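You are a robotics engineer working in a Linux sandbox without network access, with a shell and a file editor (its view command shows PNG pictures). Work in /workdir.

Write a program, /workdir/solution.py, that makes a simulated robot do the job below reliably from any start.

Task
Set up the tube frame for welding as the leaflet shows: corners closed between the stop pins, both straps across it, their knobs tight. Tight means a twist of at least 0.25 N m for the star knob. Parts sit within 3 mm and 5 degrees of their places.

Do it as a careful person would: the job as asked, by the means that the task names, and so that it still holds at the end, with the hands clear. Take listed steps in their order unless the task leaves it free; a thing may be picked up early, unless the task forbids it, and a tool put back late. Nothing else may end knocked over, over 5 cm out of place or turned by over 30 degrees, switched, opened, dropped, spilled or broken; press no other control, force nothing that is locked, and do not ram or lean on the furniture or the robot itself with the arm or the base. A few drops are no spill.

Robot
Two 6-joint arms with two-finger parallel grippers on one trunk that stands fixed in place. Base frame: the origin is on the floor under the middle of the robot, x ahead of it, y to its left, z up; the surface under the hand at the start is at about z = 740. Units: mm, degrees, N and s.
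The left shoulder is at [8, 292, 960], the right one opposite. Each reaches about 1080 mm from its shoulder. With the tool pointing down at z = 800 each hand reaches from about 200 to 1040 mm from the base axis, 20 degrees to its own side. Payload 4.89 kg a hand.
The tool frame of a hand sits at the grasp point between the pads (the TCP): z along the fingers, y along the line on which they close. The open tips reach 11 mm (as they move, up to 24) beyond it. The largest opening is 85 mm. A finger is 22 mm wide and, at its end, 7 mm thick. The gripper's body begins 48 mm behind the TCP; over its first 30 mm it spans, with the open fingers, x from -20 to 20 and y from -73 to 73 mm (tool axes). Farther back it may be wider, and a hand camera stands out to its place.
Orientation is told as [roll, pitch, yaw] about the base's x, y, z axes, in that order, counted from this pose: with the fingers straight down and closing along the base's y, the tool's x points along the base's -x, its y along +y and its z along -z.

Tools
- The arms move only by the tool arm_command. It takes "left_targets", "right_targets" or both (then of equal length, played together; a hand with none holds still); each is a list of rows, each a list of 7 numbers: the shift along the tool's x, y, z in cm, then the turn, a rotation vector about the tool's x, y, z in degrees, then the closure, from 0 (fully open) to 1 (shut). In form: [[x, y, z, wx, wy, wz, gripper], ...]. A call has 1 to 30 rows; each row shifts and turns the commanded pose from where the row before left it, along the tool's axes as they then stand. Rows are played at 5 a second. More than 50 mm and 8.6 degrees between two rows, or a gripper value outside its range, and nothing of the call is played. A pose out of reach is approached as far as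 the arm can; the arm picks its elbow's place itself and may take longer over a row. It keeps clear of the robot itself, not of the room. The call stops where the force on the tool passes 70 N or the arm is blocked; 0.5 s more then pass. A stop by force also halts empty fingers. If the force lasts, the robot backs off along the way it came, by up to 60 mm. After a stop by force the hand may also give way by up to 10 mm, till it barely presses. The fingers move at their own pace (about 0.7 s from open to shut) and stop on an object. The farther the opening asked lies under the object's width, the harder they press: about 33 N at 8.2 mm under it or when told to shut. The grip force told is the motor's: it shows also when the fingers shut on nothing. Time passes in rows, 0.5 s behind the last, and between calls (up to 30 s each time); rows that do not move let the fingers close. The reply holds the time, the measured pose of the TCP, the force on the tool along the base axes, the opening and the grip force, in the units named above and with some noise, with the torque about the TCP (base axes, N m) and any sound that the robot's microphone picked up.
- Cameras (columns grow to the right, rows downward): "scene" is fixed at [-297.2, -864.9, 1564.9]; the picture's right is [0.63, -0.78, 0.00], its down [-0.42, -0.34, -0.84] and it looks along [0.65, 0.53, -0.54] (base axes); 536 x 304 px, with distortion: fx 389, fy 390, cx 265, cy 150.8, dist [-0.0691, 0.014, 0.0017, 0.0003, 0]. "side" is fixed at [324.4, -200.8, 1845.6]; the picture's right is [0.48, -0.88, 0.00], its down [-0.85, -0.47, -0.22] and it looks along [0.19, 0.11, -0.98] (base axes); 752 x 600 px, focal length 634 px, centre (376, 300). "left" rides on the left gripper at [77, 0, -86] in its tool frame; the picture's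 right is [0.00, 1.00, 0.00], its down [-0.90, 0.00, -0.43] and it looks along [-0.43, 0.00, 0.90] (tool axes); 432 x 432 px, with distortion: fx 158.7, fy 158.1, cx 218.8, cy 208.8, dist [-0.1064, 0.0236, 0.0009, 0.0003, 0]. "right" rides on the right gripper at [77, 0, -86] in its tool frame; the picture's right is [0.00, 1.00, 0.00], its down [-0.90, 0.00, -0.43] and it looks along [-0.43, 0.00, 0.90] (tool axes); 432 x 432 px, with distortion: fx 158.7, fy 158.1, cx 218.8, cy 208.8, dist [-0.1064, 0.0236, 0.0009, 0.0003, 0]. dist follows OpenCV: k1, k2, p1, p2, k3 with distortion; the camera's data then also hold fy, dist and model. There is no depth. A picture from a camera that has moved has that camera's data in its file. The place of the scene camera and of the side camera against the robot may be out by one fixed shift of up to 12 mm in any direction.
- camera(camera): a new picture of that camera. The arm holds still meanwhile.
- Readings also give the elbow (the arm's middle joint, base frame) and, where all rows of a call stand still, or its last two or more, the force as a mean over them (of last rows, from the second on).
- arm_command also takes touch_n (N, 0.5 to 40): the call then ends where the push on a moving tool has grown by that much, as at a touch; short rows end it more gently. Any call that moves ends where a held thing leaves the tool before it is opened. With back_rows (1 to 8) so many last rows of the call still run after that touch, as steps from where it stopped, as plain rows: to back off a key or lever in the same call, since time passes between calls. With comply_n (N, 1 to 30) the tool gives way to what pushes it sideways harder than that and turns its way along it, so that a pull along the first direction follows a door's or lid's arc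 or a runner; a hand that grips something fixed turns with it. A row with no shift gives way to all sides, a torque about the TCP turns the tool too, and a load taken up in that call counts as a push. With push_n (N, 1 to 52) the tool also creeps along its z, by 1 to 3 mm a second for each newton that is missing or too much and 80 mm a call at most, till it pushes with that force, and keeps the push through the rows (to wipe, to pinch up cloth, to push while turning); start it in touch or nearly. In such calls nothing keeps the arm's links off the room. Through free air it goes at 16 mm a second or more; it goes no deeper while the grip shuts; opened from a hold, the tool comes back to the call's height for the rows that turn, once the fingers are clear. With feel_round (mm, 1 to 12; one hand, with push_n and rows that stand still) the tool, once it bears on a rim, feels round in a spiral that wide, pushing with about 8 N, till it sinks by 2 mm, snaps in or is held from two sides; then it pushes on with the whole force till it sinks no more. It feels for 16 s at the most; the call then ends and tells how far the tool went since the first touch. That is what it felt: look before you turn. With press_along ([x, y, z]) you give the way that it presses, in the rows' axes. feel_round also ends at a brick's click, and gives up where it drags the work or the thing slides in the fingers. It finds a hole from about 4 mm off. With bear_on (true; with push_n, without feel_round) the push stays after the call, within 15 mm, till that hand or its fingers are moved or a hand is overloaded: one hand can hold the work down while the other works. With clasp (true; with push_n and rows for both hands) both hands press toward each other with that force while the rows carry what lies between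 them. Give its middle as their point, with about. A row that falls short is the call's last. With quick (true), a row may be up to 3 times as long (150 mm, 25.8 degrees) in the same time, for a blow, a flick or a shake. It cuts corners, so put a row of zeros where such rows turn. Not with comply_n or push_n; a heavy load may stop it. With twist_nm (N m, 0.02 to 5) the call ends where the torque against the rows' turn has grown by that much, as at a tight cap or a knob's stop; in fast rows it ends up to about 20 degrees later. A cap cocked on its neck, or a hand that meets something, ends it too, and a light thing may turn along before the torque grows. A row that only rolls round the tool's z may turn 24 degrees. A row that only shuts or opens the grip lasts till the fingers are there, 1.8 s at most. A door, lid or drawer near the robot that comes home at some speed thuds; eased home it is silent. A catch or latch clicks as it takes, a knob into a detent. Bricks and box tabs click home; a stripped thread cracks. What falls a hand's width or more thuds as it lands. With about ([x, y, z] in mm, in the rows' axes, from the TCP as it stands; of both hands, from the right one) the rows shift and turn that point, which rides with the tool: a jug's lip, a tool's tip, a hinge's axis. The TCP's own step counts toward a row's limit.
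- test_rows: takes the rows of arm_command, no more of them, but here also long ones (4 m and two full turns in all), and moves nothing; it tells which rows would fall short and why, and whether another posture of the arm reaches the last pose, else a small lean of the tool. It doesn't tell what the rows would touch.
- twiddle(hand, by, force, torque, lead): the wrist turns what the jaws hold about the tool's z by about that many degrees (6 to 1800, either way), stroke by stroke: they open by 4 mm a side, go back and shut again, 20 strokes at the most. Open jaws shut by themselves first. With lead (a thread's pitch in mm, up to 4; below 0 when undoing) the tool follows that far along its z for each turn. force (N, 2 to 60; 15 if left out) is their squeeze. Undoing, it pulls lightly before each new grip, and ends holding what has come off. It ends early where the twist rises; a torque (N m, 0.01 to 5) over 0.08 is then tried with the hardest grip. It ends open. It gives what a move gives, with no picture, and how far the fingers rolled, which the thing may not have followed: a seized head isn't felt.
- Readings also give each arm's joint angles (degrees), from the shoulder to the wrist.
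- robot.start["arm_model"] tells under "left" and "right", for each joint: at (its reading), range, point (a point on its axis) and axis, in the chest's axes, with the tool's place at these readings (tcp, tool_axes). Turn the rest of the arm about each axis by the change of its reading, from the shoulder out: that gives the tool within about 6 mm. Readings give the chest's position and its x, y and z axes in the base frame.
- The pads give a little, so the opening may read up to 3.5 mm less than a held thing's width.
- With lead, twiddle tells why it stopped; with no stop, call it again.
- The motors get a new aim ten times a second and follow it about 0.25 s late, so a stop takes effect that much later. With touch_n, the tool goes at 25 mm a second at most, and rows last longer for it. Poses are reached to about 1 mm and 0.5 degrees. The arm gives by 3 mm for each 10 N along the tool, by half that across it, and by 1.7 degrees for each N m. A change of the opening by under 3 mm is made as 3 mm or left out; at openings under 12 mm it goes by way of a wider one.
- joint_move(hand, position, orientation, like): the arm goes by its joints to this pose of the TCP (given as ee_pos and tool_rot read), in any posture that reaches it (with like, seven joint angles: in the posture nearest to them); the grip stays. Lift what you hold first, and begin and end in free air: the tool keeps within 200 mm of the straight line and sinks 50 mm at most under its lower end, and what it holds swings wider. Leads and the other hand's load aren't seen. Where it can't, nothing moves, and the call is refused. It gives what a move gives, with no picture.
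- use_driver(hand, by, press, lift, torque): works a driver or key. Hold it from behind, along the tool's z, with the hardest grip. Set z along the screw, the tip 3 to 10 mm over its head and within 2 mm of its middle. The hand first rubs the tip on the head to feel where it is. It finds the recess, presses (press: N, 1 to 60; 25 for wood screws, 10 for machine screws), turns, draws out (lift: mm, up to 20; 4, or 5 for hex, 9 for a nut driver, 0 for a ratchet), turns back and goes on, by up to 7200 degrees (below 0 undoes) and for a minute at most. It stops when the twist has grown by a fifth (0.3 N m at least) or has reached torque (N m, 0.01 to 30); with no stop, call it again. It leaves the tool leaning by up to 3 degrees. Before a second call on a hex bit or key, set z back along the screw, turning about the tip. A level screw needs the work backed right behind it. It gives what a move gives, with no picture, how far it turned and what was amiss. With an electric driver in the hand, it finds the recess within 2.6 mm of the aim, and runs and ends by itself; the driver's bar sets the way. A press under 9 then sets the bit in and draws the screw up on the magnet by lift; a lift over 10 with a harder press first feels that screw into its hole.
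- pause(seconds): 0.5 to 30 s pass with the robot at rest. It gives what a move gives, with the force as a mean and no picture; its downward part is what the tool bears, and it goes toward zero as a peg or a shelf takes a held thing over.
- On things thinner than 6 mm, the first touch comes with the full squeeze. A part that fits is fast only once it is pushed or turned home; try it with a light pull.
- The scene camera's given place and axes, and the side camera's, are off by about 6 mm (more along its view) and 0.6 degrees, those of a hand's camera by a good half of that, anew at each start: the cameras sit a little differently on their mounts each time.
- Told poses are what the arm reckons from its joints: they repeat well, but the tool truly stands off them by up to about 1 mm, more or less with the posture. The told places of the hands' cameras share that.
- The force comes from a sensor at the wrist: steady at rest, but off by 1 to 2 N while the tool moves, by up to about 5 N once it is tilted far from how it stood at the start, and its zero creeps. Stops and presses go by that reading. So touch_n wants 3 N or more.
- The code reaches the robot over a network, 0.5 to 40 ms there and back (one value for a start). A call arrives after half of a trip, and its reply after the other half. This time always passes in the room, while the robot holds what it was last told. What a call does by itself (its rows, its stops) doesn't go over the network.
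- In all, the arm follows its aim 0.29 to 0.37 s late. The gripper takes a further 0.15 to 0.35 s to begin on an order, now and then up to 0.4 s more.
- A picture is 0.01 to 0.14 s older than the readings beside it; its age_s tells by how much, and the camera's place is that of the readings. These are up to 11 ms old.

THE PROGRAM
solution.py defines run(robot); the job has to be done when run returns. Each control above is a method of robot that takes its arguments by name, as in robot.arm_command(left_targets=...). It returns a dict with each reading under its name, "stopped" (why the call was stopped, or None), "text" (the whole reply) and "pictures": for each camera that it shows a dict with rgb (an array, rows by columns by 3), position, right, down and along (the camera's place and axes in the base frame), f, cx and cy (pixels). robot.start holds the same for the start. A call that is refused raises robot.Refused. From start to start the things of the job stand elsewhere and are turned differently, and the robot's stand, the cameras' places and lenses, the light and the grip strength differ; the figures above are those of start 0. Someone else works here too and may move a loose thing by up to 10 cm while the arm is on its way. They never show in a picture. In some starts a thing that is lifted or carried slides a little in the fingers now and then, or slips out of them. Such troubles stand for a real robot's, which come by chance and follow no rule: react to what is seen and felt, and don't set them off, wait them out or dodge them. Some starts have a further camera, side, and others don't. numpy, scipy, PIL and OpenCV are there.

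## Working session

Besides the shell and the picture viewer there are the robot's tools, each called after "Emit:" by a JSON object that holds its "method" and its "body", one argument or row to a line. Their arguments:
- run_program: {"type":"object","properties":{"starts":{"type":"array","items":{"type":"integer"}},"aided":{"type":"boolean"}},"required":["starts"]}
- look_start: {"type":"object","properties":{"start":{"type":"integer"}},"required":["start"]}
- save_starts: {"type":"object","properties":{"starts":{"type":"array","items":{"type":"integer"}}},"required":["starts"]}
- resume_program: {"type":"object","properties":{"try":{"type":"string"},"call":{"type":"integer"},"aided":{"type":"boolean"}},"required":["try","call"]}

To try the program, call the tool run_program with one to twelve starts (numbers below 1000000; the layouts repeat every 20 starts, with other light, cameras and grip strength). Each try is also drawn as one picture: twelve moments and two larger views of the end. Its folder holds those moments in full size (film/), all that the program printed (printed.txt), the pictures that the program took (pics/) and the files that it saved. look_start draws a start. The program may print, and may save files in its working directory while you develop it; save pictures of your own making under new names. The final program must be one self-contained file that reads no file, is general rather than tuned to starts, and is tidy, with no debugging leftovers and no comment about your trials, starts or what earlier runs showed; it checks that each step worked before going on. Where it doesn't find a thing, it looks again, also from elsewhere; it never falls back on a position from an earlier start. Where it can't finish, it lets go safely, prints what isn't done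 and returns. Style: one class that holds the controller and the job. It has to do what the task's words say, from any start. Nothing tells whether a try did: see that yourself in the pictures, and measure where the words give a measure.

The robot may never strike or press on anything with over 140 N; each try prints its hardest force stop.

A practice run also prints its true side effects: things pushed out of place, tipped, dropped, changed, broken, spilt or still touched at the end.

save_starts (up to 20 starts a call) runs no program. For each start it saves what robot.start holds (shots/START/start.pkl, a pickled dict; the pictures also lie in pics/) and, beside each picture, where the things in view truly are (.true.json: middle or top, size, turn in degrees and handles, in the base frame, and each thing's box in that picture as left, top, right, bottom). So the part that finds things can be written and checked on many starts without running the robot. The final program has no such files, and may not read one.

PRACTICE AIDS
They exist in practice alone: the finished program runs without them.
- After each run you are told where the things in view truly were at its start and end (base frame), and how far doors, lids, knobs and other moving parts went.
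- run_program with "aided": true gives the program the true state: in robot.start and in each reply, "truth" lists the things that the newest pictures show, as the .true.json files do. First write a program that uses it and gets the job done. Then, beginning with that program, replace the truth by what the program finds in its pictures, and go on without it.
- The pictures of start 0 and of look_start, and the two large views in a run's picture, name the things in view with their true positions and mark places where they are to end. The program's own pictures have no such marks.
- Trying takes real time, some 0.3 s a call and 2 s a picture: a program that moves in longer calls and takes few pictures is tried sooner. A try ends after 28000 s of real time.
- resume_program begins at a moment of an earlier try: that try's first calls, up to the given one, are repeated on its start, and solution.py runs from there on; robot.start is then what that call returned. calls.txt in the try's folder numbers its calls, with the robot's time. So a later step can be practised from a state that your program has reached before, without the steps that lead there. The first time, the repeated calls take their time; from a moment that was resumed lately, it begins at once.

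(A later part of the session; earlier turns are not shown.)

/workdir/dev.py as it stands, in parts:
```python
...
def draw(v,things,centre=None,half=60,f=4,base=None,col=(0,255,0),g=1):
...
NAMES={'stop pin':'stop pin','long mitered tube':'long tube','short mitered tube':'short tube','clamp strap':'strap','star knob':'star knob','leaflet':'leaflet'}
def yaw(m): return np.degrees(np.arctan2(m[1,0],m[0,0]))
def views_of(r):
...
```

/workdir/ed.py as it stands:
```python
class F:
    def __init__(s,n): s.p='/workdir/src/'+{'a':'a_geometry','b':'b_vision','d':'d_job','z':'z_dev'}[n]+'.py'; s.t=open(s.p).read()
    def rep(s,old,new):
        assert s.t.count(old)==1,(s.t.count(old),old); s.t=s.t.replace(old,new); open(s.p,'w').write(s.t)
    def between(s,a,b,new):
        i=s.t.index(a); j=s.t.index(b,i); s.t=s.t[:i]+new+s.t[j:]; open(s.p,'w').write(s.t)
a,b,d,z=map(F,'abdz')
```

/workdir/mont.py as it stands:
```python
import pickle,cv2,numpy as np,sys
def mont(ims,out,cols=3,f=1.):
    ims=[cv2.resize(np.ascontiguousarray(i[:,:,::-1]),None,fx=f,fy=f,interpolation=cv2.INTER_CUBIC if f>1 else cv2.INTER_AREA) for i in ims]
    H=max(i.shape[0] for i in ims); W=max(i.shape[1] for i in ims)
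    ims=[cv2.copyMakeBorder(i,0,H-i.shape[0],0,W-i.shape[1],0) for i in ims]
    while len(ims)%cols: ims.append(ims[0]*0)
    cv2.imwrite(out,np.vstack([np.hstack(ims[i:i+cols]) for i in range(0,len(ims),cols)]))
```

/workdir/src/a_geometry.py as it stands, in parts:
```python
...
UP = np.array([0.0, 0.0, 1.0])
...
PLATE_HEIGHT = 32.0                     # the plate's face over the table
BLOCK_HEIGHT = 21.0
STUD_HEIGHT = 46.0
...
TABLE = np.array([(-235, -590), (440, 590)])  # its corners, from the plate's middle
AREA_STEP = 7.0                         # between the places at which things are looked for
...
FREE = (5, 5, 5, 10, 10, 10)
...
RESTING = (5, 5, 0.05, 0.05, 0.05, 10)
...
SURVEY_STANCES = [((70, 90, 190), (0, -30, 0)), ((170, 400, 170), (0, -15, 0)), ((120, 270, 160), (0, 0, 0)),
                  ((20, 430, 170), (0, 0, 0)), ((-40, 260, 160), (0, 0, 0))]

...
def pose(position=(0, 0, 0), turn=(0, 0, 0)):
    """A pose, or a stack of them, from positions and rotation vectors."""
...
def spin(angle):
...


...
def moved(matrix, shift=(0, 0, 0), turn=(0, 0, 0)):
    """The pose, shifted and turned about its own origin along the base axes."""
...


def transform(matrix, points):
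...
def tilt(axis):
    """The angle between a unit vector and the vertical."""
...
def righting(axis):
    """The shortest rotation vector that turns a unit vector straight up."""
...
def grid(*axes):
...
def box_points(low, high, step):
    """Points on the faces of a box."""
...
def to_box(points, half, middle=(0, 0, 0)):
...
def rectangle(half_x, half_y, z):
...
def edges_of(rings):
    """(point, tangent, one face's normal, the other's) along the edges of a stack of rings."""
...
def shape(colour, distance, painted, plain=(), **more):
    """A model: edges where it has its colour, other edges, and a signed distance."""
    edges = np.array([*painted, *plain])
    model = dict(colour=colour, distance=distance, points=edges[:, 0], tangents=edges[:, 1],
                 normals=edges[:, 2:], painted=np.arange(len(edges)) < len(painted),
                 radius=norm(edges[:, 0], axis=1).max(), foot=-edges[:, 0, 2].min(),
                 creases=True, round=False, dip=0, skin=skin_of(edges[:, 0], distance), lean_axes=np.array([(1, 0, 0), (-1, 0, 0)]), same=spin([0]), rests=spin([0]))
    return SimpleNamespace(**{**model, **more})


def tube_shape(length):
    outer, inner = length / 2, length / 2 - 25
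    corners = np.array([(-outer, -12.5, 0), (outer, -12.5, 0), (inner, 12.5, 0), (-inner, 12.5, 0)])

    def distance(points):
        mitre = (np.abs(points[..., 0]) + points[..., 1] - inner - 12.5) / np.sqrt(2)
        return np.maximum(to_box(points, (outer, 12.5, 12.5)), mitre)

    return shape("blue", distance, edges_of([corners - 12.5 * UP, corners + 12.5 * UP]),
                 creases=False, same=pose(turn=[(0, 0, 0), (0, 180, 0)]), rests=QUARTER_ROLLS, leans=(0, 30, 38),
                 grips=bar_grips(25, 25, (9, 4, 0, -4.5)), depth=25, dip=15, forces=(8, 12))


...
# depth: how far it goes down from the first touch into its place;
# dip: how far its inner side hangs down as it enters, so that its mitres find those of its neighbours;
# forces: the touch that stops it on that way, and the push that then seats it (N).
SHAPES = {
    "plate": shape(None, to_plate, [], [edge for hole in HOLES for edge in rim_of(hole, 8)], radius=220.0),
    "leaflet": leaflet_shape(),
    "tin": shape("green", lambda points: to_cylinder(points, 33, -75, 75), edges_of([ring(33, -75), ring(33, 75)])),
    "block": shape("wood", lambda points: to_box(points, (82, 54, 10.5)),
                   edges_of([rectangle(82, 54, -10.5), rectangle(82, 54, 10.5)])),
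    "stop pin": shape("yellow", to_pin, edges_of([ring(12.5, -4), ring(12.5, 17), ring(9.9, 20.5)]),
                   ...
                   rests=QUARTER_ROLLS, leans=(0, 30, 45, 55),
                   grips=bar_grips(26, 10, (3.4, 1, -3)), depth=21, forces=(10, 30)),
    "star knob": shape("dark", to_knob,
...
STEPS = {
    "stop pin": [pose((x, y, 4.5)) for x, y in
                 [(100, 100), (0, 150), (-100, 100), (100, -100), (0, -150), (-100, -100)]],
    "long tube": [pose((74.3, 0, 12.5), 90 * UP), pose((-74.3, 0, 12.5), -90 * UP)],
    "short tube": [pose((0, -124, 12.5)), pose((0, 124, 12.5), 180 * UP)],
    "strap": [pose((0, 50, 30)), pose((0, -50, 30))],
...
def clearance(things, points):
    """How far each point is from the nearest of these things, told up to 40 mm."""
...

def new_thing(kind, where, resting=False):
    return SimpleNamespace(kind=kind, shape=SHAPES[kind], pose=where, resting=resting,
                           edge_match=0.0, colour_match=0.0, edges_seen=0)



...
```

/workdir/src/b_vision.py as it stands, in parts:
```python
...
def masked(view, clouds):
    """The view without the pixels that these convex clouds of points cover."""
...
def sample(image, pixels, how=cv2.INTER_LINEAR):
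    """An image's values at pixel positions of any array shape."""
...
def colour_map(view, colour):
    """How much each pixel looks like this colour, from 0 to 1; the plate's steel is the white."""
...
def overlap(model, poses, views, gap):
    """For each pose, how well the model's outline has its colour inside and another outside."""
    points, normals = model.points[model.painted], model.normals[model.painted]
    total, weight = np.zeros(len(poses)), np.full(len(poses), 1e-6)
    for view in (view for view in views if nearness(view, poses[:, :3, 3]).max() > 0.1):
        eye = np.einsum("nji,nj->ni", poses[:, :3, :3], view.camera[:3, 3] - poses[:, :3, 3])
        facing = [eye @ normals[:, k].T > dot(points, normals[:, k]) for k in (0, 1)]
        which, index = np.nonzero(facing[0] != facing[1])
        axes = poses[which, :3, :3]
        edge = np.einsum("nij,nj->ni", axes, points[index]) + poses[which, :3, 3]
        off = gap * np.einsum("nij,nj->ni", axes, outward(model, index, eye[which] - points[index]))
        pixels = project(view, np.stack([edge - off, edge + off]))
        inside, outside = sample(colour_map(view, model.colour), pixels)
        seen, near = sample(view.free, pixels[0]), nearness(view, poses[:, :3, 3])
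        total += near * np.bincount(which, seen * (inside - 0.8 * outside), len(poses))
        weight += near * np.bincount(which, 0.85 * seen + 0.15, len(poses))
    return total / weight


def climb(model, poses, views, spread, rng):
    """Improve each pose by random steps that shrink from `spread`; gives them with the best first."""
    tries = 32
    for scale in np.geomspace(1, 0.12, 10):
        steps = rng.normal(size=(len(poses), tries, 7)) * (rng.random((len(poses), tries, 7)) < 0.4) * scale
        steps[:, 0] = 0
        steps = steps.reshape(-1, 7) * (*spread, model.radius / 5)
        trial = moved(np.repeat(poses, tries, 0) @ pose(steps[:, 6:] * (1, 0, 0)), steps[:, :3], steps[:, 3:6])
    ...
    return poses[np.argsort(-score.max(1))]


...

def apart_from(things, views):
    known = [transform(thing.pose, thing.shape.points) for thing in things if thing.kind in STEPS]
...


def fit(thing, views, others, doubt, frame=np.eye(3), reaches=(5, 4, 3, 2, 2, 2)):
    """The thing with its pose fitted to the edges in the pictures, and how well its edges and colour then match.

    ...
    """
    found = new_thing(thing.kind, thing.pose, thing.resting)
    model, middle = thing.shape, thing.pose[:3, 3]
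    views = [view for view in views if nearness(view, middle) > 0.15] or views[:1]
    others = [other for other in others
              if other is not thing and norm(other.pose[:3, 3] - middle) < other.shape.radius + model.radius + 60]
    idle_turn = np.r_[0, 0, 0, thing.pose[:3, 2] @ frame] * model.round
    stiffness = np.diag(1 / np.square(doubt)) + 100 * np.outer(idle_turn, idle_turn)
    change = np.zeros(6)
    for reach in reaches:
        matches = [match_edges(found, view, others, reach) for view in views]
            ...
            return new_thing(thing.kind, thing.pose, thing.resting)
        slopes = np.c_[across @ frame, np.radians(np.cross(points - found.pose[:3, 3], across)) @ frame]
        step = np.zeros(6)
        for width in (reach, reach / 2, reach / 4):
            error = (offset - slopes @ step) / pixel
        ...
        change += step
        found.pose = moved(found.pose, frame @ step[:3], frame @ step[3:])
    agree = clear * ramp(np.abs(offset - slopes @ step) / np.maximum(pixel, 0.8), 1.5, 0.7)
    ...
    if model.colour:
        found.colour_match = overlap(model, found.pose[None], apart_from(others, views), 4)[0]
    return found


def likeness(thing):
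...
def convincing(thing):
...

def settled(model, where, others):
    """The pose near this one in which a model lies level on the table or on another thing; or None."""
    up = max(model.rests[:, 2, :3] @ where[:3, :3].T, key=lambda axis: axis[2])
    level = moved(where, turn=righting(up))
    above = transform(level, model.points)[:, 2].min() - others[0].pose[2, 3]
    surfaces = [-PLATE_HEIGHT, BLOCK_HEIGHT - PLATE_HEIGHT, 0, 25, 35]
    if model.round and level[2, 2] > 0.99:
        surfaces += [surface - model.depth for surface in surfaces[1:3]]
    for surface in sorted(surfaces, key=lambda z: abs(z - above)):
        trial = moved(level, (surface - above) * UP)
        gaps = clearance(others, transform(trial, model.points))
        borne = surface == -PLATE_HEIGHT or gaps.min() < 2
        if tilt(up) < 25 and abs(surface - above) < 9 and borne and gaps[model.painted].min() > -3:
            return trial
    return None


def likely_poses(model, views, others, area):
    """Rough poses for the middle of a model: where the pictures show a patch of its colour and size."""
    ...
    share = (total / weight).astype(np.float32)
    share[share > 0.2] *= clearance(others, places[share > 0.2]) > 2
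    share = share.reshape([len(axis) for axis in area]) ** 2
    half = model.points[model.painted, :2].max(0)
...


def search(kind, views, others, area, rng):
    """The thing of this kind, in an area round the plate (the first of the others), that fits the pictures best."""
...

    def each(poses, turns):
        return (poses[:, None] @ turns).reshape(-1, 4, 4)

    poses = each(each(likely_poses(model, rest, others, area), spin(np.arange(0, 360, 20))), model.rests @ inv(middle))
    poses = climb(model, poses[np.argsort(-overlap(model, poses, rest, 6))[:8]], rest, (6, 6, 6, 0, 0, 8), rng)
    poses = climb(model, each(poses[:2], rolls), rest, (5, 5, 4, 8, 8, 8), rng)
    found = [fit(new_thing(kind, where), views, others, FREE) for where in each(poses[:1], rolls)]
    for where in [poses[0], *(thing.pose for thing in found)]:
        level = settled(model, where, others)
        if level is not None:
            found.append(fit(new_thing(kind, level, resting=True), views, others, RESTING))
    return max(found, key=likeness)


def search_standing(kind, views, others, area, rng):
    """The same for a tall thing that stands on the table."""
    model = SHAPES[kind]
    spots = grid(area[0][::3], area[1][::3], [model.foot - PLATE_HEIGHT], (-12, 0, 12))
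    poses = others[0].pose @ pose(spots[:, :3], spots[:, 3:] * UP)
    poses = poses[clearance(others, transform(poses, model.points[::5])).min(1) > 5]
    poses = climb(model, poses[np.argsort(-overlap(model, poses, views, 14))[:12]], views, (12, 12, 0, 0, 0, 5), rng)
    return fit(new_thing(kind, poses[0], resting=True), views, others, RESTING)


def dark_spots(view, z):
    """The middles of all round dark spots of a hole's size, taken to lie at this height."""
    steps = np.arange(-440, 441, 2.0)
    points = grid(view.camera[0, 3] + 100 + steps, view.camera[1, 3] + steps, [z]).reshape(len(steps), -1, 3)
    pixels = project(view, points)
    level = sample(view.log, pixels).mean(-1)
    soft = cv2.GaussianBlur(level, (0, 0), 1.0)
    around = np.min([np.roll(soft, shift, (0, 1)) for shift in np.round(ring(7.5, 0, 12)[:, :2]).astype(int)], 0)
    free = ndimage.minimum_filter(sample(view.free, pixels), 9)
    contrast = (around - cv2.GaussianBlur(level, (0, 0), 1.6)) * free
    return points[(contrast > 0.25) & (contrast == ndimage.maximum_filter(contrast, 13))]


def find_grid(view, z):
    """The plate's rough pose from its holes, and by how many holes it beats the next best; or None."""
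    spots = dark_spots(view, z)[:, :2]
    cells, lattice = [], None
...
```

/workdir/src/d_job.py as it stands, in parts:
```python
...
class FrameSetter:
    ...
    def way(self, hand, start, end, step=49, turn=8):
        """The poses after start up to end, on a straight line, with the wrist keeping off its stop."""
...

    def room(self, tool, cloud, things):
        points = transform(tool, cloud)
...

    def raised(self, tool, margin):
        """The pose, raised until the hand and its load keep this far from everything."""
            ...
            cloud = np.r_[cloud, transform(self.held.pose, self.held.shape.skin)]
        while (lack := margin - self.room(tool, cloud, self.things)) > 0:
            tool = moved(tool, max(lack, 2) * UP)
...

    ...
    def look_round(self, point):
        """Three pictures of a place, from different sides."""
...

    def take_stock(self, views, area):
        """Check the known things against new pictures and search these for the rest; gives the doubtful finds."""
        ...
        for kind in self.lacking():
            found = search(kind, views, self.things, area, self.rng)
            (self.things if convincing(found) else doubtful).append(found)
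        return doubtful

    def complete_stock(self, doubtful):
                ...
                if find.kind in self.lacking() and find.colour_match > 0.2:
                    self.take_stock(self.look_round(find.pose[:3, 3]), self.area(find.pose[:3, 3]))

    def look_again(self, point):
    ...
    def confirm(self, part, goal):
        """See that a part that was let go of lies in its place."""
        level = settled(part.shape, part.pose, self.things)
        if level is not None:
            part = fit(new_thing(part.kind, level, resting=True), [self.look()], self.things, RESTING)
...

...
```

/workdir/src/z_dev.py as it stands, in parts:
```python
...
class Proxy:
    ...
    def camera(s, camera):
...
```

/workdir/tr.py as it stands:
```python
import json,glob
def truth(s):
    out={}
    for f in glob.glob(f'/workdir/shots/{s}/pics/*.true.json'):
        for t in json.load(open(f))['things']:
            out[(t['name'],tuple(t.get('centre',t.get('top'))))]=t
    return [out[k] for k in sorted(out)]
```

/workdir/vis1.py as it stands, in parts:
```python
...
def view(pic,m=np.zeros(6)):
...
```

View /workdir/v/a.png

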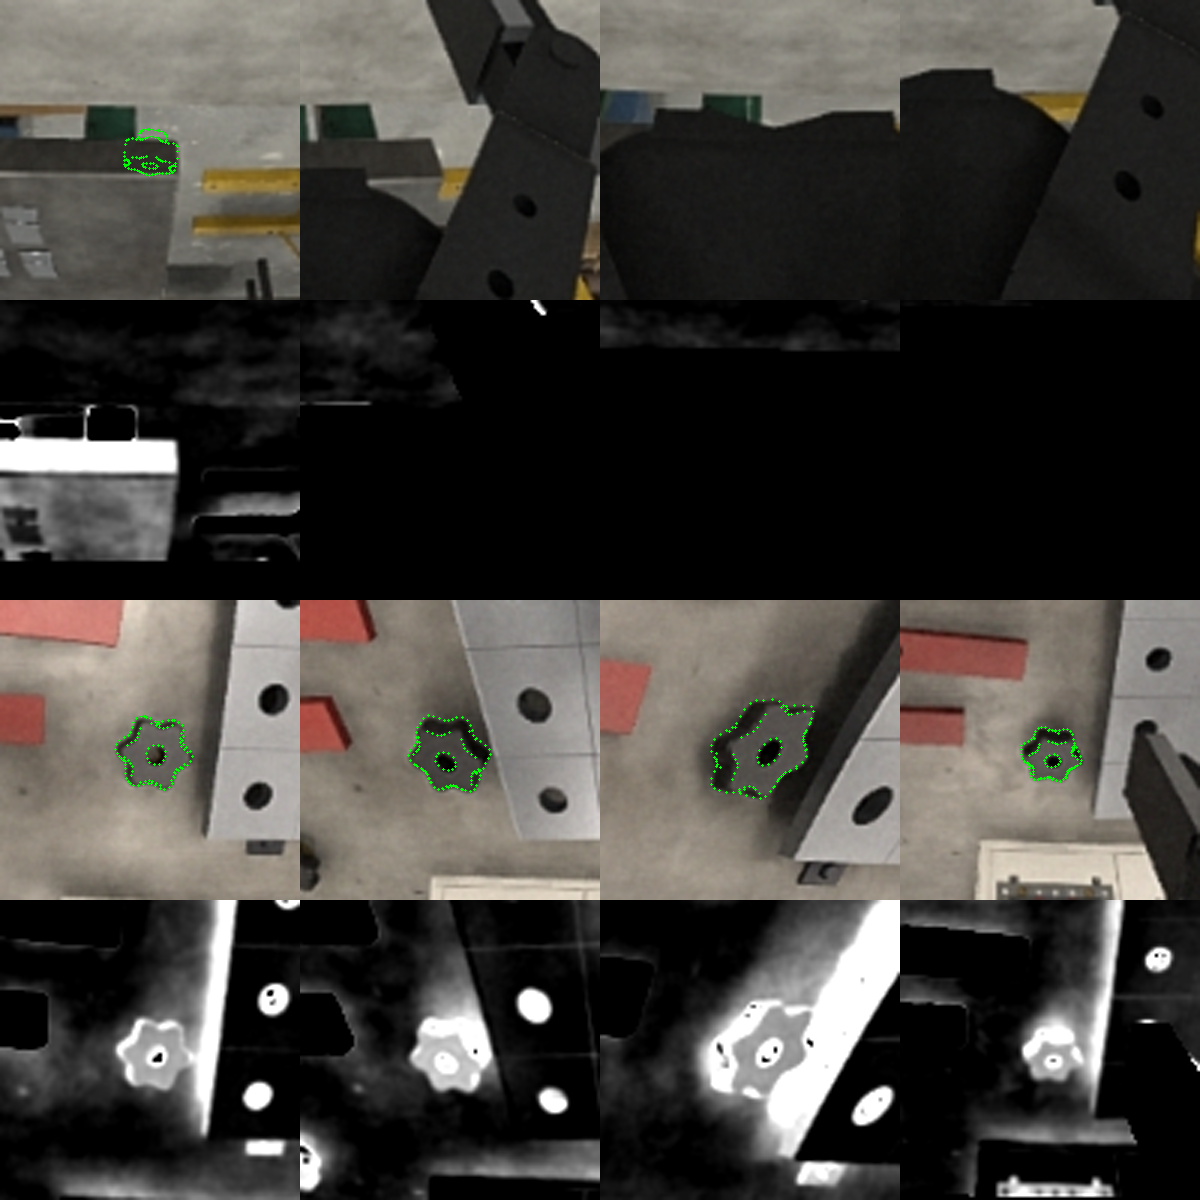

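```bash
cd /workdir && python - <<'E'
from ed import *
b.between('''    poses = each(each(likely_poses(model, rest, others, area)''','''def search_standing''','''    found = []
    for rough in likely_poses(model, rest, others, area):
        poses = each(rough @ spin(np.arange(0, 360, 20)), model.rests @ inv(middle))
        poses = climb(model, poses[np.argsort(-overlap(model, poses, rest, 6))[:6]], rest, (6, 6, 6, 0, 0, 8), rng)
        poses = climb(model, each(poses[:2], rolls), rest, (5, 5, 4, 8, 8, 8), rng)
        askew = [fit(new_thing(kind, where), views, others, FREE) for where in each(poses[:1], rolls)]
        for where in [poses[0], *(thing.pose for thing in askew)]:
            level = settled(model, where, others)
            if level is not None:
                found.append(fit(new_thing(kind, level, resting=True), views, others, RESTING))
        for thing in askew:
            if abs(room(others, transform(thing.pose, model.skin))) > 4:
                thing.edge_match /= 2   # it would hang in the air, or stick in something
        found += askew
        if max(map(likeness, found)) > 1.6:
            break
    return max(found, key=likeness)


''')
b.rep('''    share[share > 0.2] *= clearance(others, places[share > 0.2]) > 2
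''','''    gaps = clearance(others, places[share > 0.2])
    height = places[share > 0.2, 2] - others[0].pose[2, 3] + PLATE_HEIGHT
    share[share > 0.2] *= (gaps > 2) * np.where(np.minimum(gaps, height) < 30, 1, 0.7)
''')
a.rep('''def new_thing(''','''def room(things, points):
    """How far these points keep from the table and the things on it, of which the plate is the first."""
    return min(clearance(things, points).min(), points[:, 2].min() - things[0].pose[2, 3] + PLATE_HEIGHT)


def new_thing(''')
d.between('''    def room(self''','''    def raised''','')
d.rep("self.room(tool, cloud, self.things)","room(self.things, transform(tool, cloud))")
b.rep('''    idle_turn = np.r_[0, 0, 0, thing.pose[:3, 2] @ frame] * model.round
    stiffness = np.diag(1 / np.square(doubt)) + 100 * np.outer(idle_turn, idle_turn)
    change = np.zeros(6)
''','''    idle_turn = np.r_[0, 0, 0, thing.pose[:3, 2] @ frame, 0] * model.round
    stiffness = np.diag(1 / np.square([*doubt, model.swell])) + 100 * np.outer(idle_turn, idle_turn)
    change = np.zeros(7)
''')
b.rep('''        slopes = np.c_[across @ frame, np.radians(np.cross(points - found.pose[:3, 3], across)) @ frame]
        step = np.zeros(6)
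''','''        levers = np.radians(np.cross(points - found.pose[:3, 3], across))
        slopes = np.c_[across @ frame, levers @ frame, np.ones(len(points))]
        step = np.zeros(7)
''')
b.rep("frame @ step[:3], frame @ step[3:])","frame @ step[:3], frame @ step[3:6])")
a.rep("round=False, dip=0,","round=False, dip=0, swell=0.01,")
a.rep("depth=25, dip=15,","depth=25, dip=15, swell=0.6,")
a.rep("depth=21, forces","depth=21, swell=0.3, forces")
a.rep("# dip: how far","# swell: by how much its bevels may make it look thicker or thinner;\n# dip: how far")
E
cat > t12.py <<'E'
from dev import *
from multiprocessing import Pool
area=[np.arange(low, high, AREA_STEP) for low, high in [*TABLE.T, (6 - PLATE_HEIGHT, 64)]]
def one(r):
    V,pl=views_of(r); rng=np.random.default_rng(0); t0=time.process_time()
    k=[i for i,v in enumerate(V) if v.pic['cam']=='right'][0]
    S=V[k-5:k]+V[k+6:k+11]
    TR={(x['name'],tuple(x['centre'])):x for v in S for x in v.pic['truth'] or []}.values()
    T=[new_thing('plate',pl)]; out=[]
    for kind in ('leaflet','tin'):
        f=search_standing(kind,S,T,area,rng); T.append(f)
    out.append('tin %s %.2f'%((f.pose-pl)[:2,3].round(),likeness(f)))
    for kind in ['block']+[k for k,g in STEPS.items() for _ in g]:
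        f=search(kind,S,T,area,rng)
        e=min([norm(f.pose[:3,3]-x['centre']) for x in TR if NAMES.get(x['name'])==kind] or [0])
        if convincing(f): T.append(f)
        if e>2.5 or not convincing(f) or not f.resting or likeness(f)<1.45: out.append('%s err%.1f e%.2f c%.2f %s'%(kind,e,f.edge_match,f.colour_match,'R'*f.resting))
    return '%s %.0fs '%(r,time.process_time()-t0)+' | '.join(out)
if __name__=='__main__':
    R=[d.split('/')[-1] for p in sys.argv[1:] for d in sorted(glob.glob('runs/'+p))]
    for s in Pool(2).imap(one,R): print(s,flush=True)
E
export OMP_NUM_THREADS=1 OPENBLAS_NUM_THREADS=1; python t12.py '008_*' '011_*' '009_*'
```

```text
008_start1 43s tin [ 373. -448.] 1.37 | block err0.0 e0.85 c0.72 
008_start11 30s tin [ 372. -449.] 1.47
008_start12 57s tin [ 370. -451.] 0.91 | block err0.0 e0.78 c0.73  | stop pin err1.7 e0.46 c0.83 R | long tube err2.0 e0.80 c0.52 
008_start14 31s tin [ 372. -454.] 1.12
008_start18 35s tin [ 373. -449.] 1.58 | block err0.0 e0.86 c0.72 
008_start2 40s tin [ 373. -454.] 1.55
008_start3 34s tin [ 372. -453.] 1.24
008_start4 33s tin [ 373. -449.] 1.38
008_start6 44s tin [ 202. -639.] 0.90
008_start7 31s tin [ 200. -635.] 1.13
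008_start8 44s tin [ 371. -452.] 1.33 | block err0.0 e0.87 c0.66  | stop pin err15.0 e0.67 c0.80 R | stop pin err15.1 e0.55 c0.87 R
008_start9 50s tin [ 197. -628.] 1.02 | long tube err1.5 e0.68 c0.55 R
011_start0 43s tin [ 370. -455.] 0.99 | star knob err315.2 e0.58 c0.51 
011_start18 36s tin [ 368. -454.] 1.05
011_start5 37s tin [ 370. -454.] 0.92
009_start3 36s tin [ 371. -451.] 1.04
```

```bash
cd /workdir && python - <<'E'
from ed import *
b.rep('''        total += near * np.bincount(which, seen * (inside - 0.8 * outside), len(poses))
''','''        contrast = 0.2 * inside + 0.8 * np.tanh(3 * (inside - outside))
        total += near * np.bincount(which, seen * contrast, len(poses))
''')
b.between('''def settled(''','''def likely_poses''','''def settled(model, where, others):
    """The poses near this one in which a model lies level on the table or on another thing, the nearest first."""
    up = max(model.rests[:, 2, :3] @ where[:3, :3].T, key=lambda axis: axis[2])
    level = moved(where, turn=righting(up))
    above = transform(level, model.points)[:, 2].min() - others[0].pose[2, 3]
    surfaces = [-PLATE_HEIGHT, BLOCK_HEIGHT - PLATE_HEIGHT, 0, 25, 35]
    if model.round and level[2, 2] > 0.99:
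        surfaces += [surface - model.depth for surface in surfaces[1:3]]
    for surface in sorted(surfaces, key=lambda z: abs(z - above)):
        trial = moved(level, (surface - above) * UP)
        gaps = clearance(others, transform(trial, model.points))
        borne = surface == -PLATE_HEIGHT or gaps.min() < 2
        if tilt(up) < 25 and abs(surface - above) < 20 and borne and gaps[model.painted].min() > -3:
            yield trial


''')
b.rep('''            level = settled(model, where, others)
            if level is not None:
                found''','''            for level in settled(model, where, others):
                found''')
b.rep('''    poses = poses[clearance(others, transform(poses, model.points[::5])).min(1) > 5]
''','''    on_table = np.abs(spots[:, 1]) < TABLE[1, 1] - model.radius
    poses = poses[on_table & (clearance(others, transform(poses, model.points[::5])).min(1) > 5)]
''')
d.rep("level = settled(part.shape, part.pose, self.things)\n","level = next(settled(part.shape, part.pose, self.things), None)\n")
b.rep("if max(map(likeness, found)) > 1.6:","if max(map(likeness, found)) > 1.75:")
E
export OMP_NUM_THREADS=1 OPENBLAS_NUM_THREADS=1; python t12.py '008_*' '011_*' '009_*'
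```

```text
008_start1 64s tin [ 373. -448.] 1.41 | block err0.0 e0.86 c0.80 
008_start11 46s tin [ 379. -454.] 1.47
008_start12 82s tin [ 370. -451.] 1.04 | block err0.0 e0.78 c0.77  | stop pin err1.7 e0.47 c0.83 R | long tube err2.1 e0.80 c0.62 
008_start14 44s tin [ 372. -454.] 1.24
008_start18 36s tin [ 373. -449.] 1.64 | block err0.0 e0.86 c0.79 
008_start2 35s tin [ 373. -453.] 1.69 | block err0.0 e0.93 c0.84 
008_start3 51s tin [ 373. -448.] 1.39
008_start4 49s tin [ 374. -449.] 1.54
008_start6 41s tin [ 380. -454.] 1.26
008_start7 40s tin [ 370. -449.] 1.30
008_start8 51s tin [ 381. -450.] 1.49 | block err0.0 e0.87 c0.77  | stop pin err15.0 e0.67 c0.80 R | stop pin err10.9 e0.55 c0.88 R
008_start9 56s tin [ 371. -453.] 1.13 | long tube err82.9 e0.65 c0.52 R | short tube err193.4 e0.46 c0.56 R
011_start0 38s tin [ 370. -450.] 1.10 | star knob err314.2 e0.66 c0.63 
011_start18 36s tin [ 369. -455.] 1.06
011_start5 30s tin [ 375. -456.] 1.03
009_start3 30s tin [ 371. -451.] 1.05
```

```bash
cd /workdir && cat > t11.py <<'E'
from dev import *
from t12 import area
ims=[]
for r,kinds in (('008_start8',['block']+['stop pin']*6),('008_start9',['long tube']*2+['short tube']*2),('011_start0',['strap']*2+['star knob']*2)):
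    V,pl=views_of(r); rng=np.random.default_rng(0)
    k=[i for i,v in enumerate(V) if v.pic['cam']=='right'][0]
    S=V[k-5:k]+V[k+6:k+11]; T=[new_thing('plate',pl)]
    for kind in kinds:
        if kind!='stop pin': print(kind,likely_poses(SHAPES[kind],apart_from(T,S),T,area)[:,:3,3].round().tolist())
        f=search(kind,S,T,area,rng); T.append(f); print('  ',kind,f.pose[:3,3],tilt(f.pose[:3,2]).round(),round(f.edge_match,2),round(f.colour_match,2),f.resting)
    c=T[-1].pose[:3,3] if '9' not in r else T[2].pose[:3,3]
    for v in sorted(S,key=lambda v:norm(v.camera[:3,3]-c))[:2]:
        ims+=[draw(v,T[1:],c,100,2,g=.7)[25:375,25:375],draw(v,[],c,100,2,base=colour_map(v,f.shape.colour)*v.free)[25:375,25:375]]
mont(ims,'v/a.png',4)
E
python t11.py
```

```text
block [[606.0, -293.0, 746.0], [1145.0, 295.0, 795.0], [1145.0, 246.0, 795.0], [1124.0, 253.0, 795.0], [1138.0, 246.0, 795.0]]
   block [ 605.28 -289.9   752.08] 1.0 0.87 0.77 False
   stop pin [ 635.12 -289.92  765.06] 0.0 0.89 0.83 True
   stop pin [ 635.22 -231.85  765.06] 0.0 0.94 0.85 True
   stop pin [ 635.21 -347.93  765.05] 0.0 0.88 0.9 True
   stop pin [ 575.39 -231.79  765.05] 0.0 0.79 0.79 True
   stop pin [ 575.51 -347.4   781.03] 180.0 0.61 0.85 True
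   stop pin [ 575.28 -289.82  765.04] 0.0 0.66 0.84 True
long tube [[598.0, 316.0, 754.0], [605.0, 218.0, 761.0], [430.0, 316.0, 754.0], [640.0, 393.0, 761.0], [654.0, 393.0, 761.0]]
   long tube [597.5  316.49 753.09] 0.0 0.75 0.73 True
long tube [[605.0, 218.0, 761.0], [633.0, 393.0, 761.0], [640.0, 393.0, 761.0], [647.0, 393.0, 761.0], [696.0, 393.0, 761.0]]
   long tube [625.31 394.88 753.09] 0.0 0.65 0.52 True
short tube [[619.0, 218.0, 761.0], [563.0, 225.0, 754.0], [570.0, 463.0, 747.0], [458.0, 232.0, 747.0], [913.0, -580.0, 768.0]]
   short tube [576.75 460.17 753.09] 180.0 0.75 0.8 True
short tube [[619.0, 218.0, 761.0], [563.0, 225.0, 754.0], [458.0, 232.0, 747.0], [913.0, -580.0, 768.0], [836.0, -580.0, 831.0]]
   short tube [558.57 227.72 753.09] 180.0 0.35 0.55 True
strap [[724.0, -492.0, 746.0], [668.0, -450.0, 746.0], [682.0, -457.0, 816.0], [885.0, -289.0, 809.0], [892.0, -79.0, 809.0]]
   strap [ 726.75 -490.41  744.91] 180.0 0.98 0.99 True
strap [[668.0, -450.0, 746.0], [682.0, -457.0, 823.0], [885.0, -289.0, 809.0], [892.0, -79.0, 809.0], [892.0, -86.0, 809.0]]
   strap [ 669.89 -450.51  744.92] 180.0 0.98 0.95 True
star knob [[815.0, -485.0, 753.0], [738.0, -338.0, 767.0], [430.0, -296.0, 767.0], [920.0, -247.0, 767.0], [577.0, -324.0, 753.0]]
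   star knob [ 816.67 -487.21  751.42] 0.0 0.94 0.89 True
star knob [[738.0, -338.0, 767.0], [430.0, -296.0, 767.0], [920.0, -247.0, 767.0], [577.0, -324.0, 753.0], [927.0, -317.0, 760.0]]
   star knob [ 929.62 -313.29  758.36] 90.0 0.67 0.52 True
```

View /workdir/v/a.png

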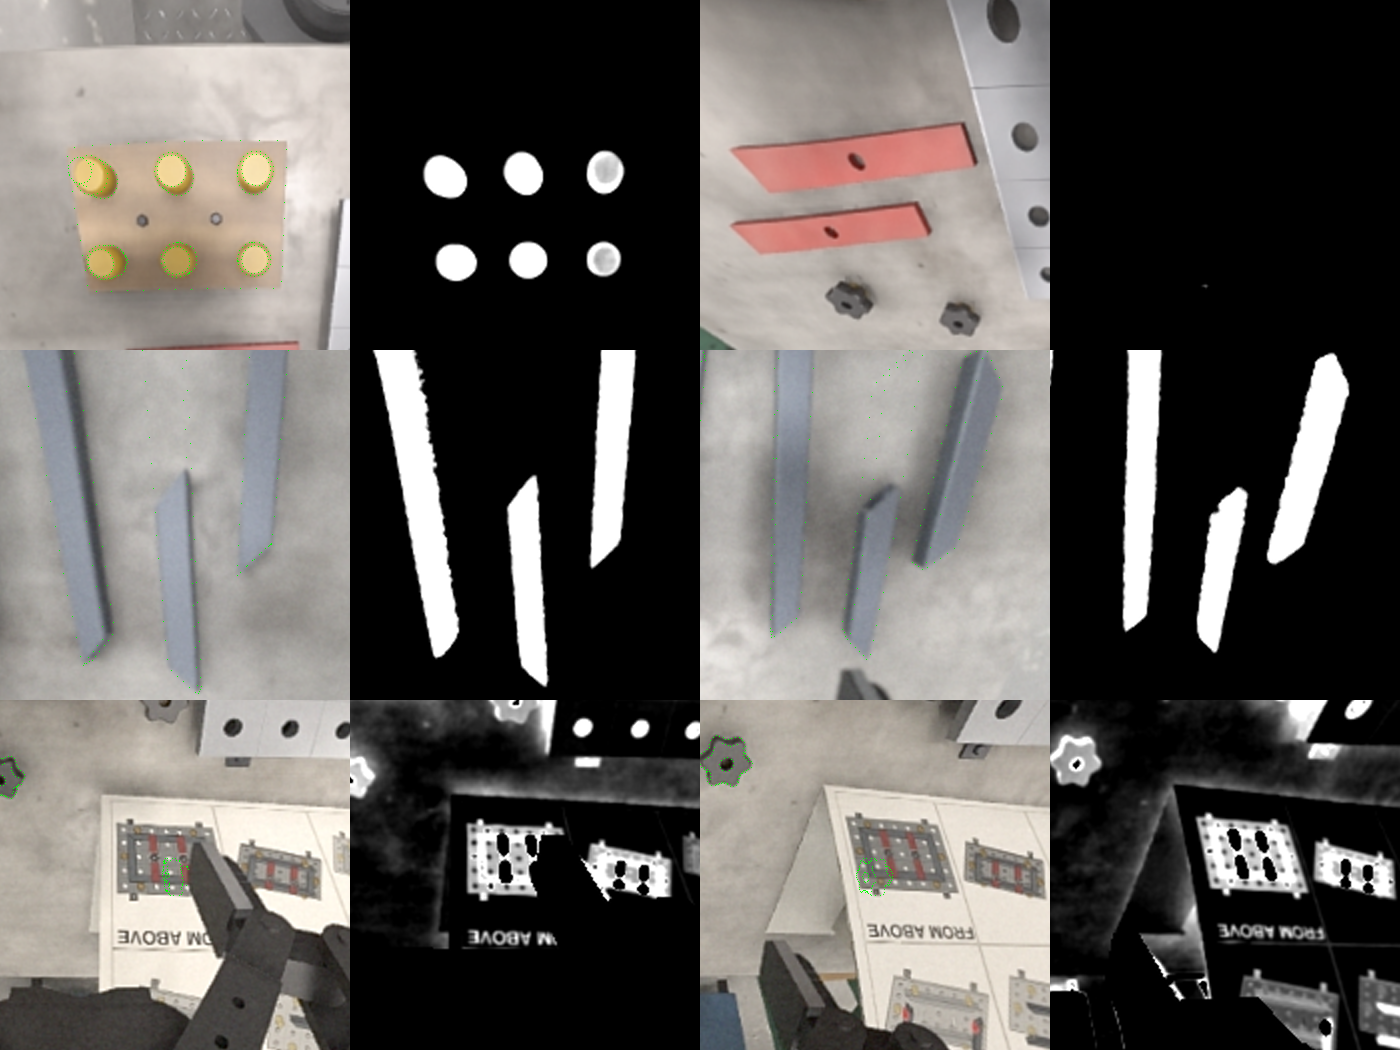

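```bash
cd /workdir && python - <<'E'
from ed import *
b.between('''def search(kind''','''def search_standing''','''def each(poses, turns):
    return (poses[:, None] @ turns).reshape(-1, 4, 4)


def finds_near(kind, rough, views, others, rng):
    """Things fitted near a rough pose of their middle: first lying on the table, then in any way."""
    model = SHAPES[kind]
    heights = model.points[model.painted, 2]
    middle = pose((heights.min() + heights.max()) / 2 * UP)
    rolls = middle @ model.rests @ inv(middle)
    starts = each(rough @ spin(np.arange(0, 360, 20)), model.rests @ inv(middle))

    def resting(poses):
        return [fit(new_thing(kind, level, resting=True), views, others, RESTING)
                for where in poses for level in settled(model, where, others)]

    drop = transform(starts, model.points)[..., 2].min(1) - others[0].pose[2, 3] + PLATE_HEIGHT
    poses = climb(model, moved(starts, -drop[:, None] * UP), apart_from(others, views, True), (6, 6, 0, 0, 0, 8), rng)
    yield resting(each(poses[:1], rolls))

    rest = apart_from(others, views)
    poses = climb(model, starts, rest, (6, 6, 6, 0, 0, 8), rng)
    poses = climb(model, each(poses[:2], rolls), rest, (5, 5, 4, 8, 8, 8), rng)
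    askew = [fit(new_thing(kind, where), views, others, FREE) for where in each(poses[:1], rolls)]
    for thing in askew:
        if abs(room(others, transform(thing.pose, model.skin))) > 4:
            thing.edge_match /= 2   # it would hang in the air, or stick in something
    yield askew + resting([poses[0], *(thing.pose for thing in askew)])


def search(kind, views, others, area, rng):
    """The thing of this kind, in an area round the plate (the first of the others), that fits the pictures best."""
    found = []
    for rough in likely_poses(SHAPES[kind], apart_from(others, views), others, area):
        for finds in finds_near(kind, rough, views, others, rng):
            found = sorted(found + finds, key=likeness)
            if found and likeness(found[-1]) > 1.8:
                return found[-1]
    return found[-1]


''')
b.rep('''    """Improve each pose by random steps that shrink from `spread`; gives them with the best first."""
    tries = 32
''','''    """Improve the likeliest poses by random steps that shrink from `spread`; gives them with the best first."""
    poses, tries = poses[np.argsort(-overlap(model, poses, views, spread[0]))[:8]], 32
''')
b.rep("poses = climb(model, poses[np.argsort(-overlap(model, poses, views, 14))[:12]], views, (12, 12, 0, 0, 0, 5), rng)","poses = climb(model, poses, views, (13, 13, 0, 0, 0, 5), rng)")
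b.between('''def apart_from''','''def fit(''','''def apart_from(things, views, below_plate=False):
    """The views without the parts among these things, and without the plate where that may hide what is sought."""
    known = [transform(thing.pose, thing.shape.points) for thing in things if thing.kind in STEPS]
    known += [transform(thing.pose, box_points((-125, -175, -12), (125, 175, 0), 90))
              for thing in things if thing.kind == "plate" and below_plate]
    return [masked(view, known) for view in views]


''')
b.rep("apart_from(others, views), 4)[0]","apart_from(others, views, below_plate), 4)[0]")
b.rep('''    model, middle = thing.shape, thing.pose[:3, 3]
''','''    model, middle = thing.shape, thing.pose[:3, 3]
    below_plate = middle[2] < others[0].pose[2, 3] - 12
''')
b.rep("seen, near = sample(view.free, pixels[0]),","seen, near = sample(view.free, pixels).min(0),")
b.rep('''def settled(''','''def certain(thing):
    return thing.edge_match > 0.7 and likeness(thing) > 1.45


def settled(''')
a.rep("((20, 430, 170), (0, 0, 0)), ((-40, 260, 160), (0, 0, 0))]","((20, 430, 170), (0, 0, 0)), ((-100, 380, 170), (0, 0, 0)), ((-50, 240, 160), (0, 0, 0))]")
d.rep("def take_stock(self, views, area):","def take_stock(self, views, area, good=certain):")
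d.rep("(self.things if convincing(found) else doubtful)","(self.things if good(found) else doubtful)")
d.rep('''                    self.take_stock(self.look_round(find.pose[:3, 3]), self.area(find.pose[:3, 3]))
''','''                    place = find.pose[:3, 3]
                    self.take_stock(self.look_round(place), self.area(place), convincing if everywhere else certain)
''')
E
sed -i 's/convincing(f)/certain(f)/g; s/likeness(f)<1.45/likeness(f)<1.6/' t12.py; export OMP_NUM_THREADS=1 OPENBLAS_NUM_THREADS=1; python t12.py '008_*' '011_*' '009_*'
```

```text
008_start1 75s tin [ 380. -449.] 1.36 | block err0.0 e0.86 c0.79  | stop pin err1.0 e0.64 c0.76 R | stop pin err1.0 e0.63 c0.76 R
008_start11 40s tin [ 379. -454.] 1.46
008_start12 130s tin [ 370. -451.] 1.10 | block err0.0 e0.78 c0.78  | stop pin err1.6 e0.69 c0.83 R | stop pin err1.5 e0.69 c0.83 R | stop pin err1.6 e0.68 c0.83 R | stop pin err1.6 e0.68 c0.88 R | long tube err2.0 e0.80 c0.61  | short tube err0.9 e0.82 c0.58 R
008_start14 46s tin [ 372. -454.] 1.20
008_start18 61s tin [ 373. -449.] 1.66 | block err0.0 e0.86 c0.78 
008_start2 57s tin [ 373. -453.] 1.69 | block err0.0 e0.94 c0.83 
008_start3 85s tin [ 373. -448.] 1.36 | stop pin err1.4 e0.69 c0.81 R
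008_start4 65s tin [ 374. -449.] 1.55
008_start6 74s tin [ 380. -454.] 1.23 | stop pin err0.7 e0.60 c0.83 R
008_start7 55s tin [ 370. -448.] 1.28
008_start8 87s tin [ 371. -452.] 1.40 | block err0.0 e0.87 c0.76  | stop pin err15.1 e0.62 c0.79 R | stop pin err15.0 e0.66 c0.79 R
008_start9 124s tin [ 371. -452.] 1.23 | block err0.0 e0.62 c0.76 R | stop pin err6.4 e0.58 c0.74 R | stop pin err6.4 e0.58 c0.74 R | stop pin err6.4 e0.58 c0.74 R | stop pin err6.4 e0.58 c0.74 R | stop pin err6.4 e0.59 c0.74 R | stop pin err6.4 e0.58 c0.74 R | long tube err1.5 e0.68 c0.66 R
011_start0 42s tin [ 370. -451.] 1.09 | star knob err315.3 e0.69 c0.60 
011_start18 25s tin [ 369. -451.] 1.12
011_start5 35s tin [ 370. -454.] 0.99
009_start3 24s tin [ 370. -453.] 1.06
```

```bash
cd /workdir && python - <<'E'
from ed import *
a.rep("BLOCK_HEIGHT = 21.0","BLOCK_HEIGHT = 22.0")
a.rep("(82, 54, 10.5)),","(82, 54, 11)),")
a.rep("rectangle(82, 54, -10.5), rectangle(82, 54, 10.5)","rectangle(82, 54, -11), rectangle(82, 54, 11)")
d.rep('''            found = search(kind, views, self.things, area, self.rng)
            (self''','''            found = search(kind, views, self.things + [find for find in doubtful if find.kind == kind], area, self.rng)
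            (self''')
E
cat > t11.py <<'E'
from dev import *
from t12 import area
V,pl=views_of('011_start0'); rng=np.random.default_rng(0)
T=[new_thing(*x) for x in V[24].pic['things']]
f=[t for t in T if t.kind=='star knob'][1]; T=[t for t in T if t is not f]
S=V[7:12]+V[18:23]
m=SHAPES['star knob']
for r in likely_poses(m,apart_from(T,S),T,area)[:2]:
    print(r[:3,3])
    for fs in finds_near('star knob',r,S,T,rng):
        print([(f.pose[:3,3].round().tolist(),int(tilt(f.pose[:3,2])),round(yaw(f.pose)%60),round(float(f.edge_match),2),round(float(f.colour_match),2)) for f in fs])
P=pose((746.5,-346,751.4),np.arange(0,60,5)[:,None]*UP)
for g in (6,4,2): print(overlap(m,P,apart_from(T,S,True),g))
for r in ('011_start0','011_start5','011_start18','008_start2'):
  V,pl=views_of(r); S=V[18:23]
  T=[new_thing('plate',pl)]
  for hx,hy in ((82,54),(83,54),(82,55),(83,55),(82.5,55),(84,56)):
    SHAPES['block']=shape("wood", lambda points: to_box(points, (hx, hy, 11)),edges_of([rectangle(hx, hy, -11), rectangle(hx, hy, 11)]))
    f=fit(new_thing('block',pl@pose((-110,-300,-21),90*UP)),S,T,FREE); print(hx,hy,(f.pose-pl)[:3,3],round(f.edge_match,2),end=' | ')
  print()
E
python t11.py
```

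```text
[ 738.42 -338.    766.9 ]
[([742.0, -341.0, 758.0], 90, 21, 0.58, 0.42), ([738.0, -342.0, 751.0], 179, 18, 0.55, 0.28), ([732.0, -341.0, 758.0], 90, 22, 0.57, 0.4), ([736.0, -339.0, 751.0], 0, 23, 0.6, 0.28)]
[([740.0, -330.0, 762.0], 30, 58, 0.6, 0.57), ([736.0, -334.0, 766.0], 76, 0, 0.59, 0.42), ([741.0, -334.0, 771.0], 155, 58, 0.62, 0.57), ([745.0, -331.0, 769.0], 103, 4, 0.56, 0.38), ([740.0, -333.0, 773.0], 0, 54, 0.49, 0.34), ([741.0, -333.0, 751.0], 0, 55, 0.57, 0.28), ([737.0, -332.0, 758.0], 89, 1, 0.59, 0.28), ([736.0, -335.0, 780.0], 89, 0, 0.49, 0.32), ([741.0, -334.0, 773.0], 179, 2, 0.6, 0.47), ([742.0, -335.0, 783.0], 179, 55, 0.48, 0.3), ([742.0, -336.0, 751.0], 179, 51, 0.56, 0.26)]
[ 871.39 -260.96  815.9 ]
[]
[([876.0, -260.0, 810.0], 88, 16, 0.33, 0.62), ([875.0, -264.0, 815.0], 163, 15, 0.34, 0.38), ([869.0, -267.0, 810.0], 91, 15, 0.34, 0.58), ([873.0, -263.0, 805.0], 14, 10, 0.35, 0.31), ([875.0, -259.0, 825.0], 89, 17, 0.64, 0.31), ([876.0, -260.0, 825.0], 89, 17, 0.61, 0.31)]
[0.57 0.58 0.58 0.59 0.59 0.6  0.61 0.61 0.61 0.6  0.58 0.57]
[0.48 0.51 0.54 0.57 0.57 0.57 0.58 0.59 0.56 0.51 0.49 0.47]
[0.3  0.33 0.4  0.47 0.53 0.55 0.54 0.48 0.4  0.33 0.32 0.29]
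82 54 [-109.68 -300.28  -21.03] 0.9 | 83 54 [-109.96 -299.68  -22.03] 0.89 | 82 55 [-110.21 -300.18  -21.83] 0.85 | 83 55 [-110.58 -299.63  -22.9 ] 0.86 | 82.5 55 [-110.42 -299.94  -22.35] 0.86 | 84 56 [-111.43 -298.32  -24.56] 0.67 | 
82 54 [-110.05 -300.26  -21.26] 0.89 | 83 54 [-110.27 -299.92  -21.99] 0.89 | 82 55 [-110.53 -300.11  -22.1 ] 0.81 | 83 55 [-110.68 -299.66  -22.83] 0.81 | 82.5 55 [-110.64 -299.95  -22.47] 0.82 | 84 56 [-111.53 -298.67  -24.05] 0.66 | 
82 54 [-110.02 -299.78  -21.56] 0.91 | 83 54 [-110.14 -299.11  -22.01] 0.86 | 82 55 [-110.56 -299.38  -23.32] 0.83 | 83 55 [-110.67 -298.82  -23.69] 0.81 | 82.5 55 [-110.64 -299.26  -23.5 ] 0.84 | 84 56 [-111.59 -297.83  -24.11] 0.68 | 
82 54 [-109.7  -299.76  -20.99] 0.94 | 83 54 [-109.89 -299.15  -21.71] 0.84 | 82 55 [-110.54 -299.73  -21.51] 0.92 | 83 55 [-110.66 -299.14  -22.24] 0.84 | 82.5 55 [-110.63 -299.54  -21.84] 0.91 | 84 56 [-111.83 -298.01  -21.93] 0.69 | 
```

```bash
cd /workdir && python - <<'E'
from ed import *
b.rep('''    poses = climb(model, moved(starts, -drop[:, None] * UP), apart_from(others, views, True), (6, 6, 0, 0, 0, 8), rng)
''','''    poses = (pose(grid((-8, 0, 8), (-8, 0, 8), [0]))[:, None] @ moved(starts, -drop[:, None] * UP)).reshape(-1, 4, 4)
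    poses = climb(model, poses, apart_from(others, views, below_plate=True), (6, 6, 0, 0, 0, 8), rng)
''')
b.rep("poses = (pose(grid((-8, 0, 8), (-8, 0, 8), [0]))[:, None] @ moved(starts, -drop[:, None] * UP)).reshape(-1, 4, 4)","poses = each(pose(grid((-8, 0, 8), (-8, 0, 8), [0])), moved(starts, -drop[:, None] * UP))")
E
export OMP_NUM_THREADS=1 OPENBLAS_NUM_THREADS=1; python t12.py '008_*' '011_*' '009_*'
```

```text
008_start1 65s tin [ 380. -449.] 1.36
008_start11 60s tin [ 379. -454.] 1.46 | stop pin err0.8 e0.63 c0.82 R
008_start12 117s tin [ 370. -451.] 1.10 | stop pin err0.8 e0.68 c0.84 R | long tube err2.0 e0.80 c0.61  | short tube err0.9 e0.82 c0.58 R
008_start14 69s tin [ 372. -454.] 1.20
008_start18 58s tin [ 373. -449.] 1.66
008_start2 49s tin [ 373. -453.] 1.69
008_start3 87s tin [ 373. -448.] 1.36 | stop pin err0.9 e0.67 c0.84 R | stop pin err0.9 e0.67 c0.84 R | stop pin err0.9 e0.67 c0.84 R
008_start4 76s tin [ 374. -449.] 1.55 | stop pin err1.3 e0.69 c0.81 R
008_start6 102s tin [ 380. -454.] 1.23 | stop pin err0.4 e0.62 c0.83 R
008_start7 59s tin [ 370. -448.] 1.28
008_start8 51s tin [ 371. -452.] 1.40
008_start9 119s tin [ 371. -452.] 1.23 | block err0.0 e0.66 c0.76 R | stop pin err6.4 e0.58 c0.74 R | stop pin err6.4 e0.58 c0.74 R | stop pin err6.4 e0.57 c0.74 R | stop pin err6.4 e0.58 c0.74 R | stop pin err6.4 e0.59 c0.74 R | stop pin err6.4 e0.58 c0.73 R | long tube err1.5 e0.68 c0.66 R
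011_start0 41s tin [ 370. -451.] 1.09
011_start18 23s tin [ 369. -451.] 1.12
011_start5 31s tin [ 370. -454.] 0.99
009_start3 22s tin [ 370. -453.] 1.06
```

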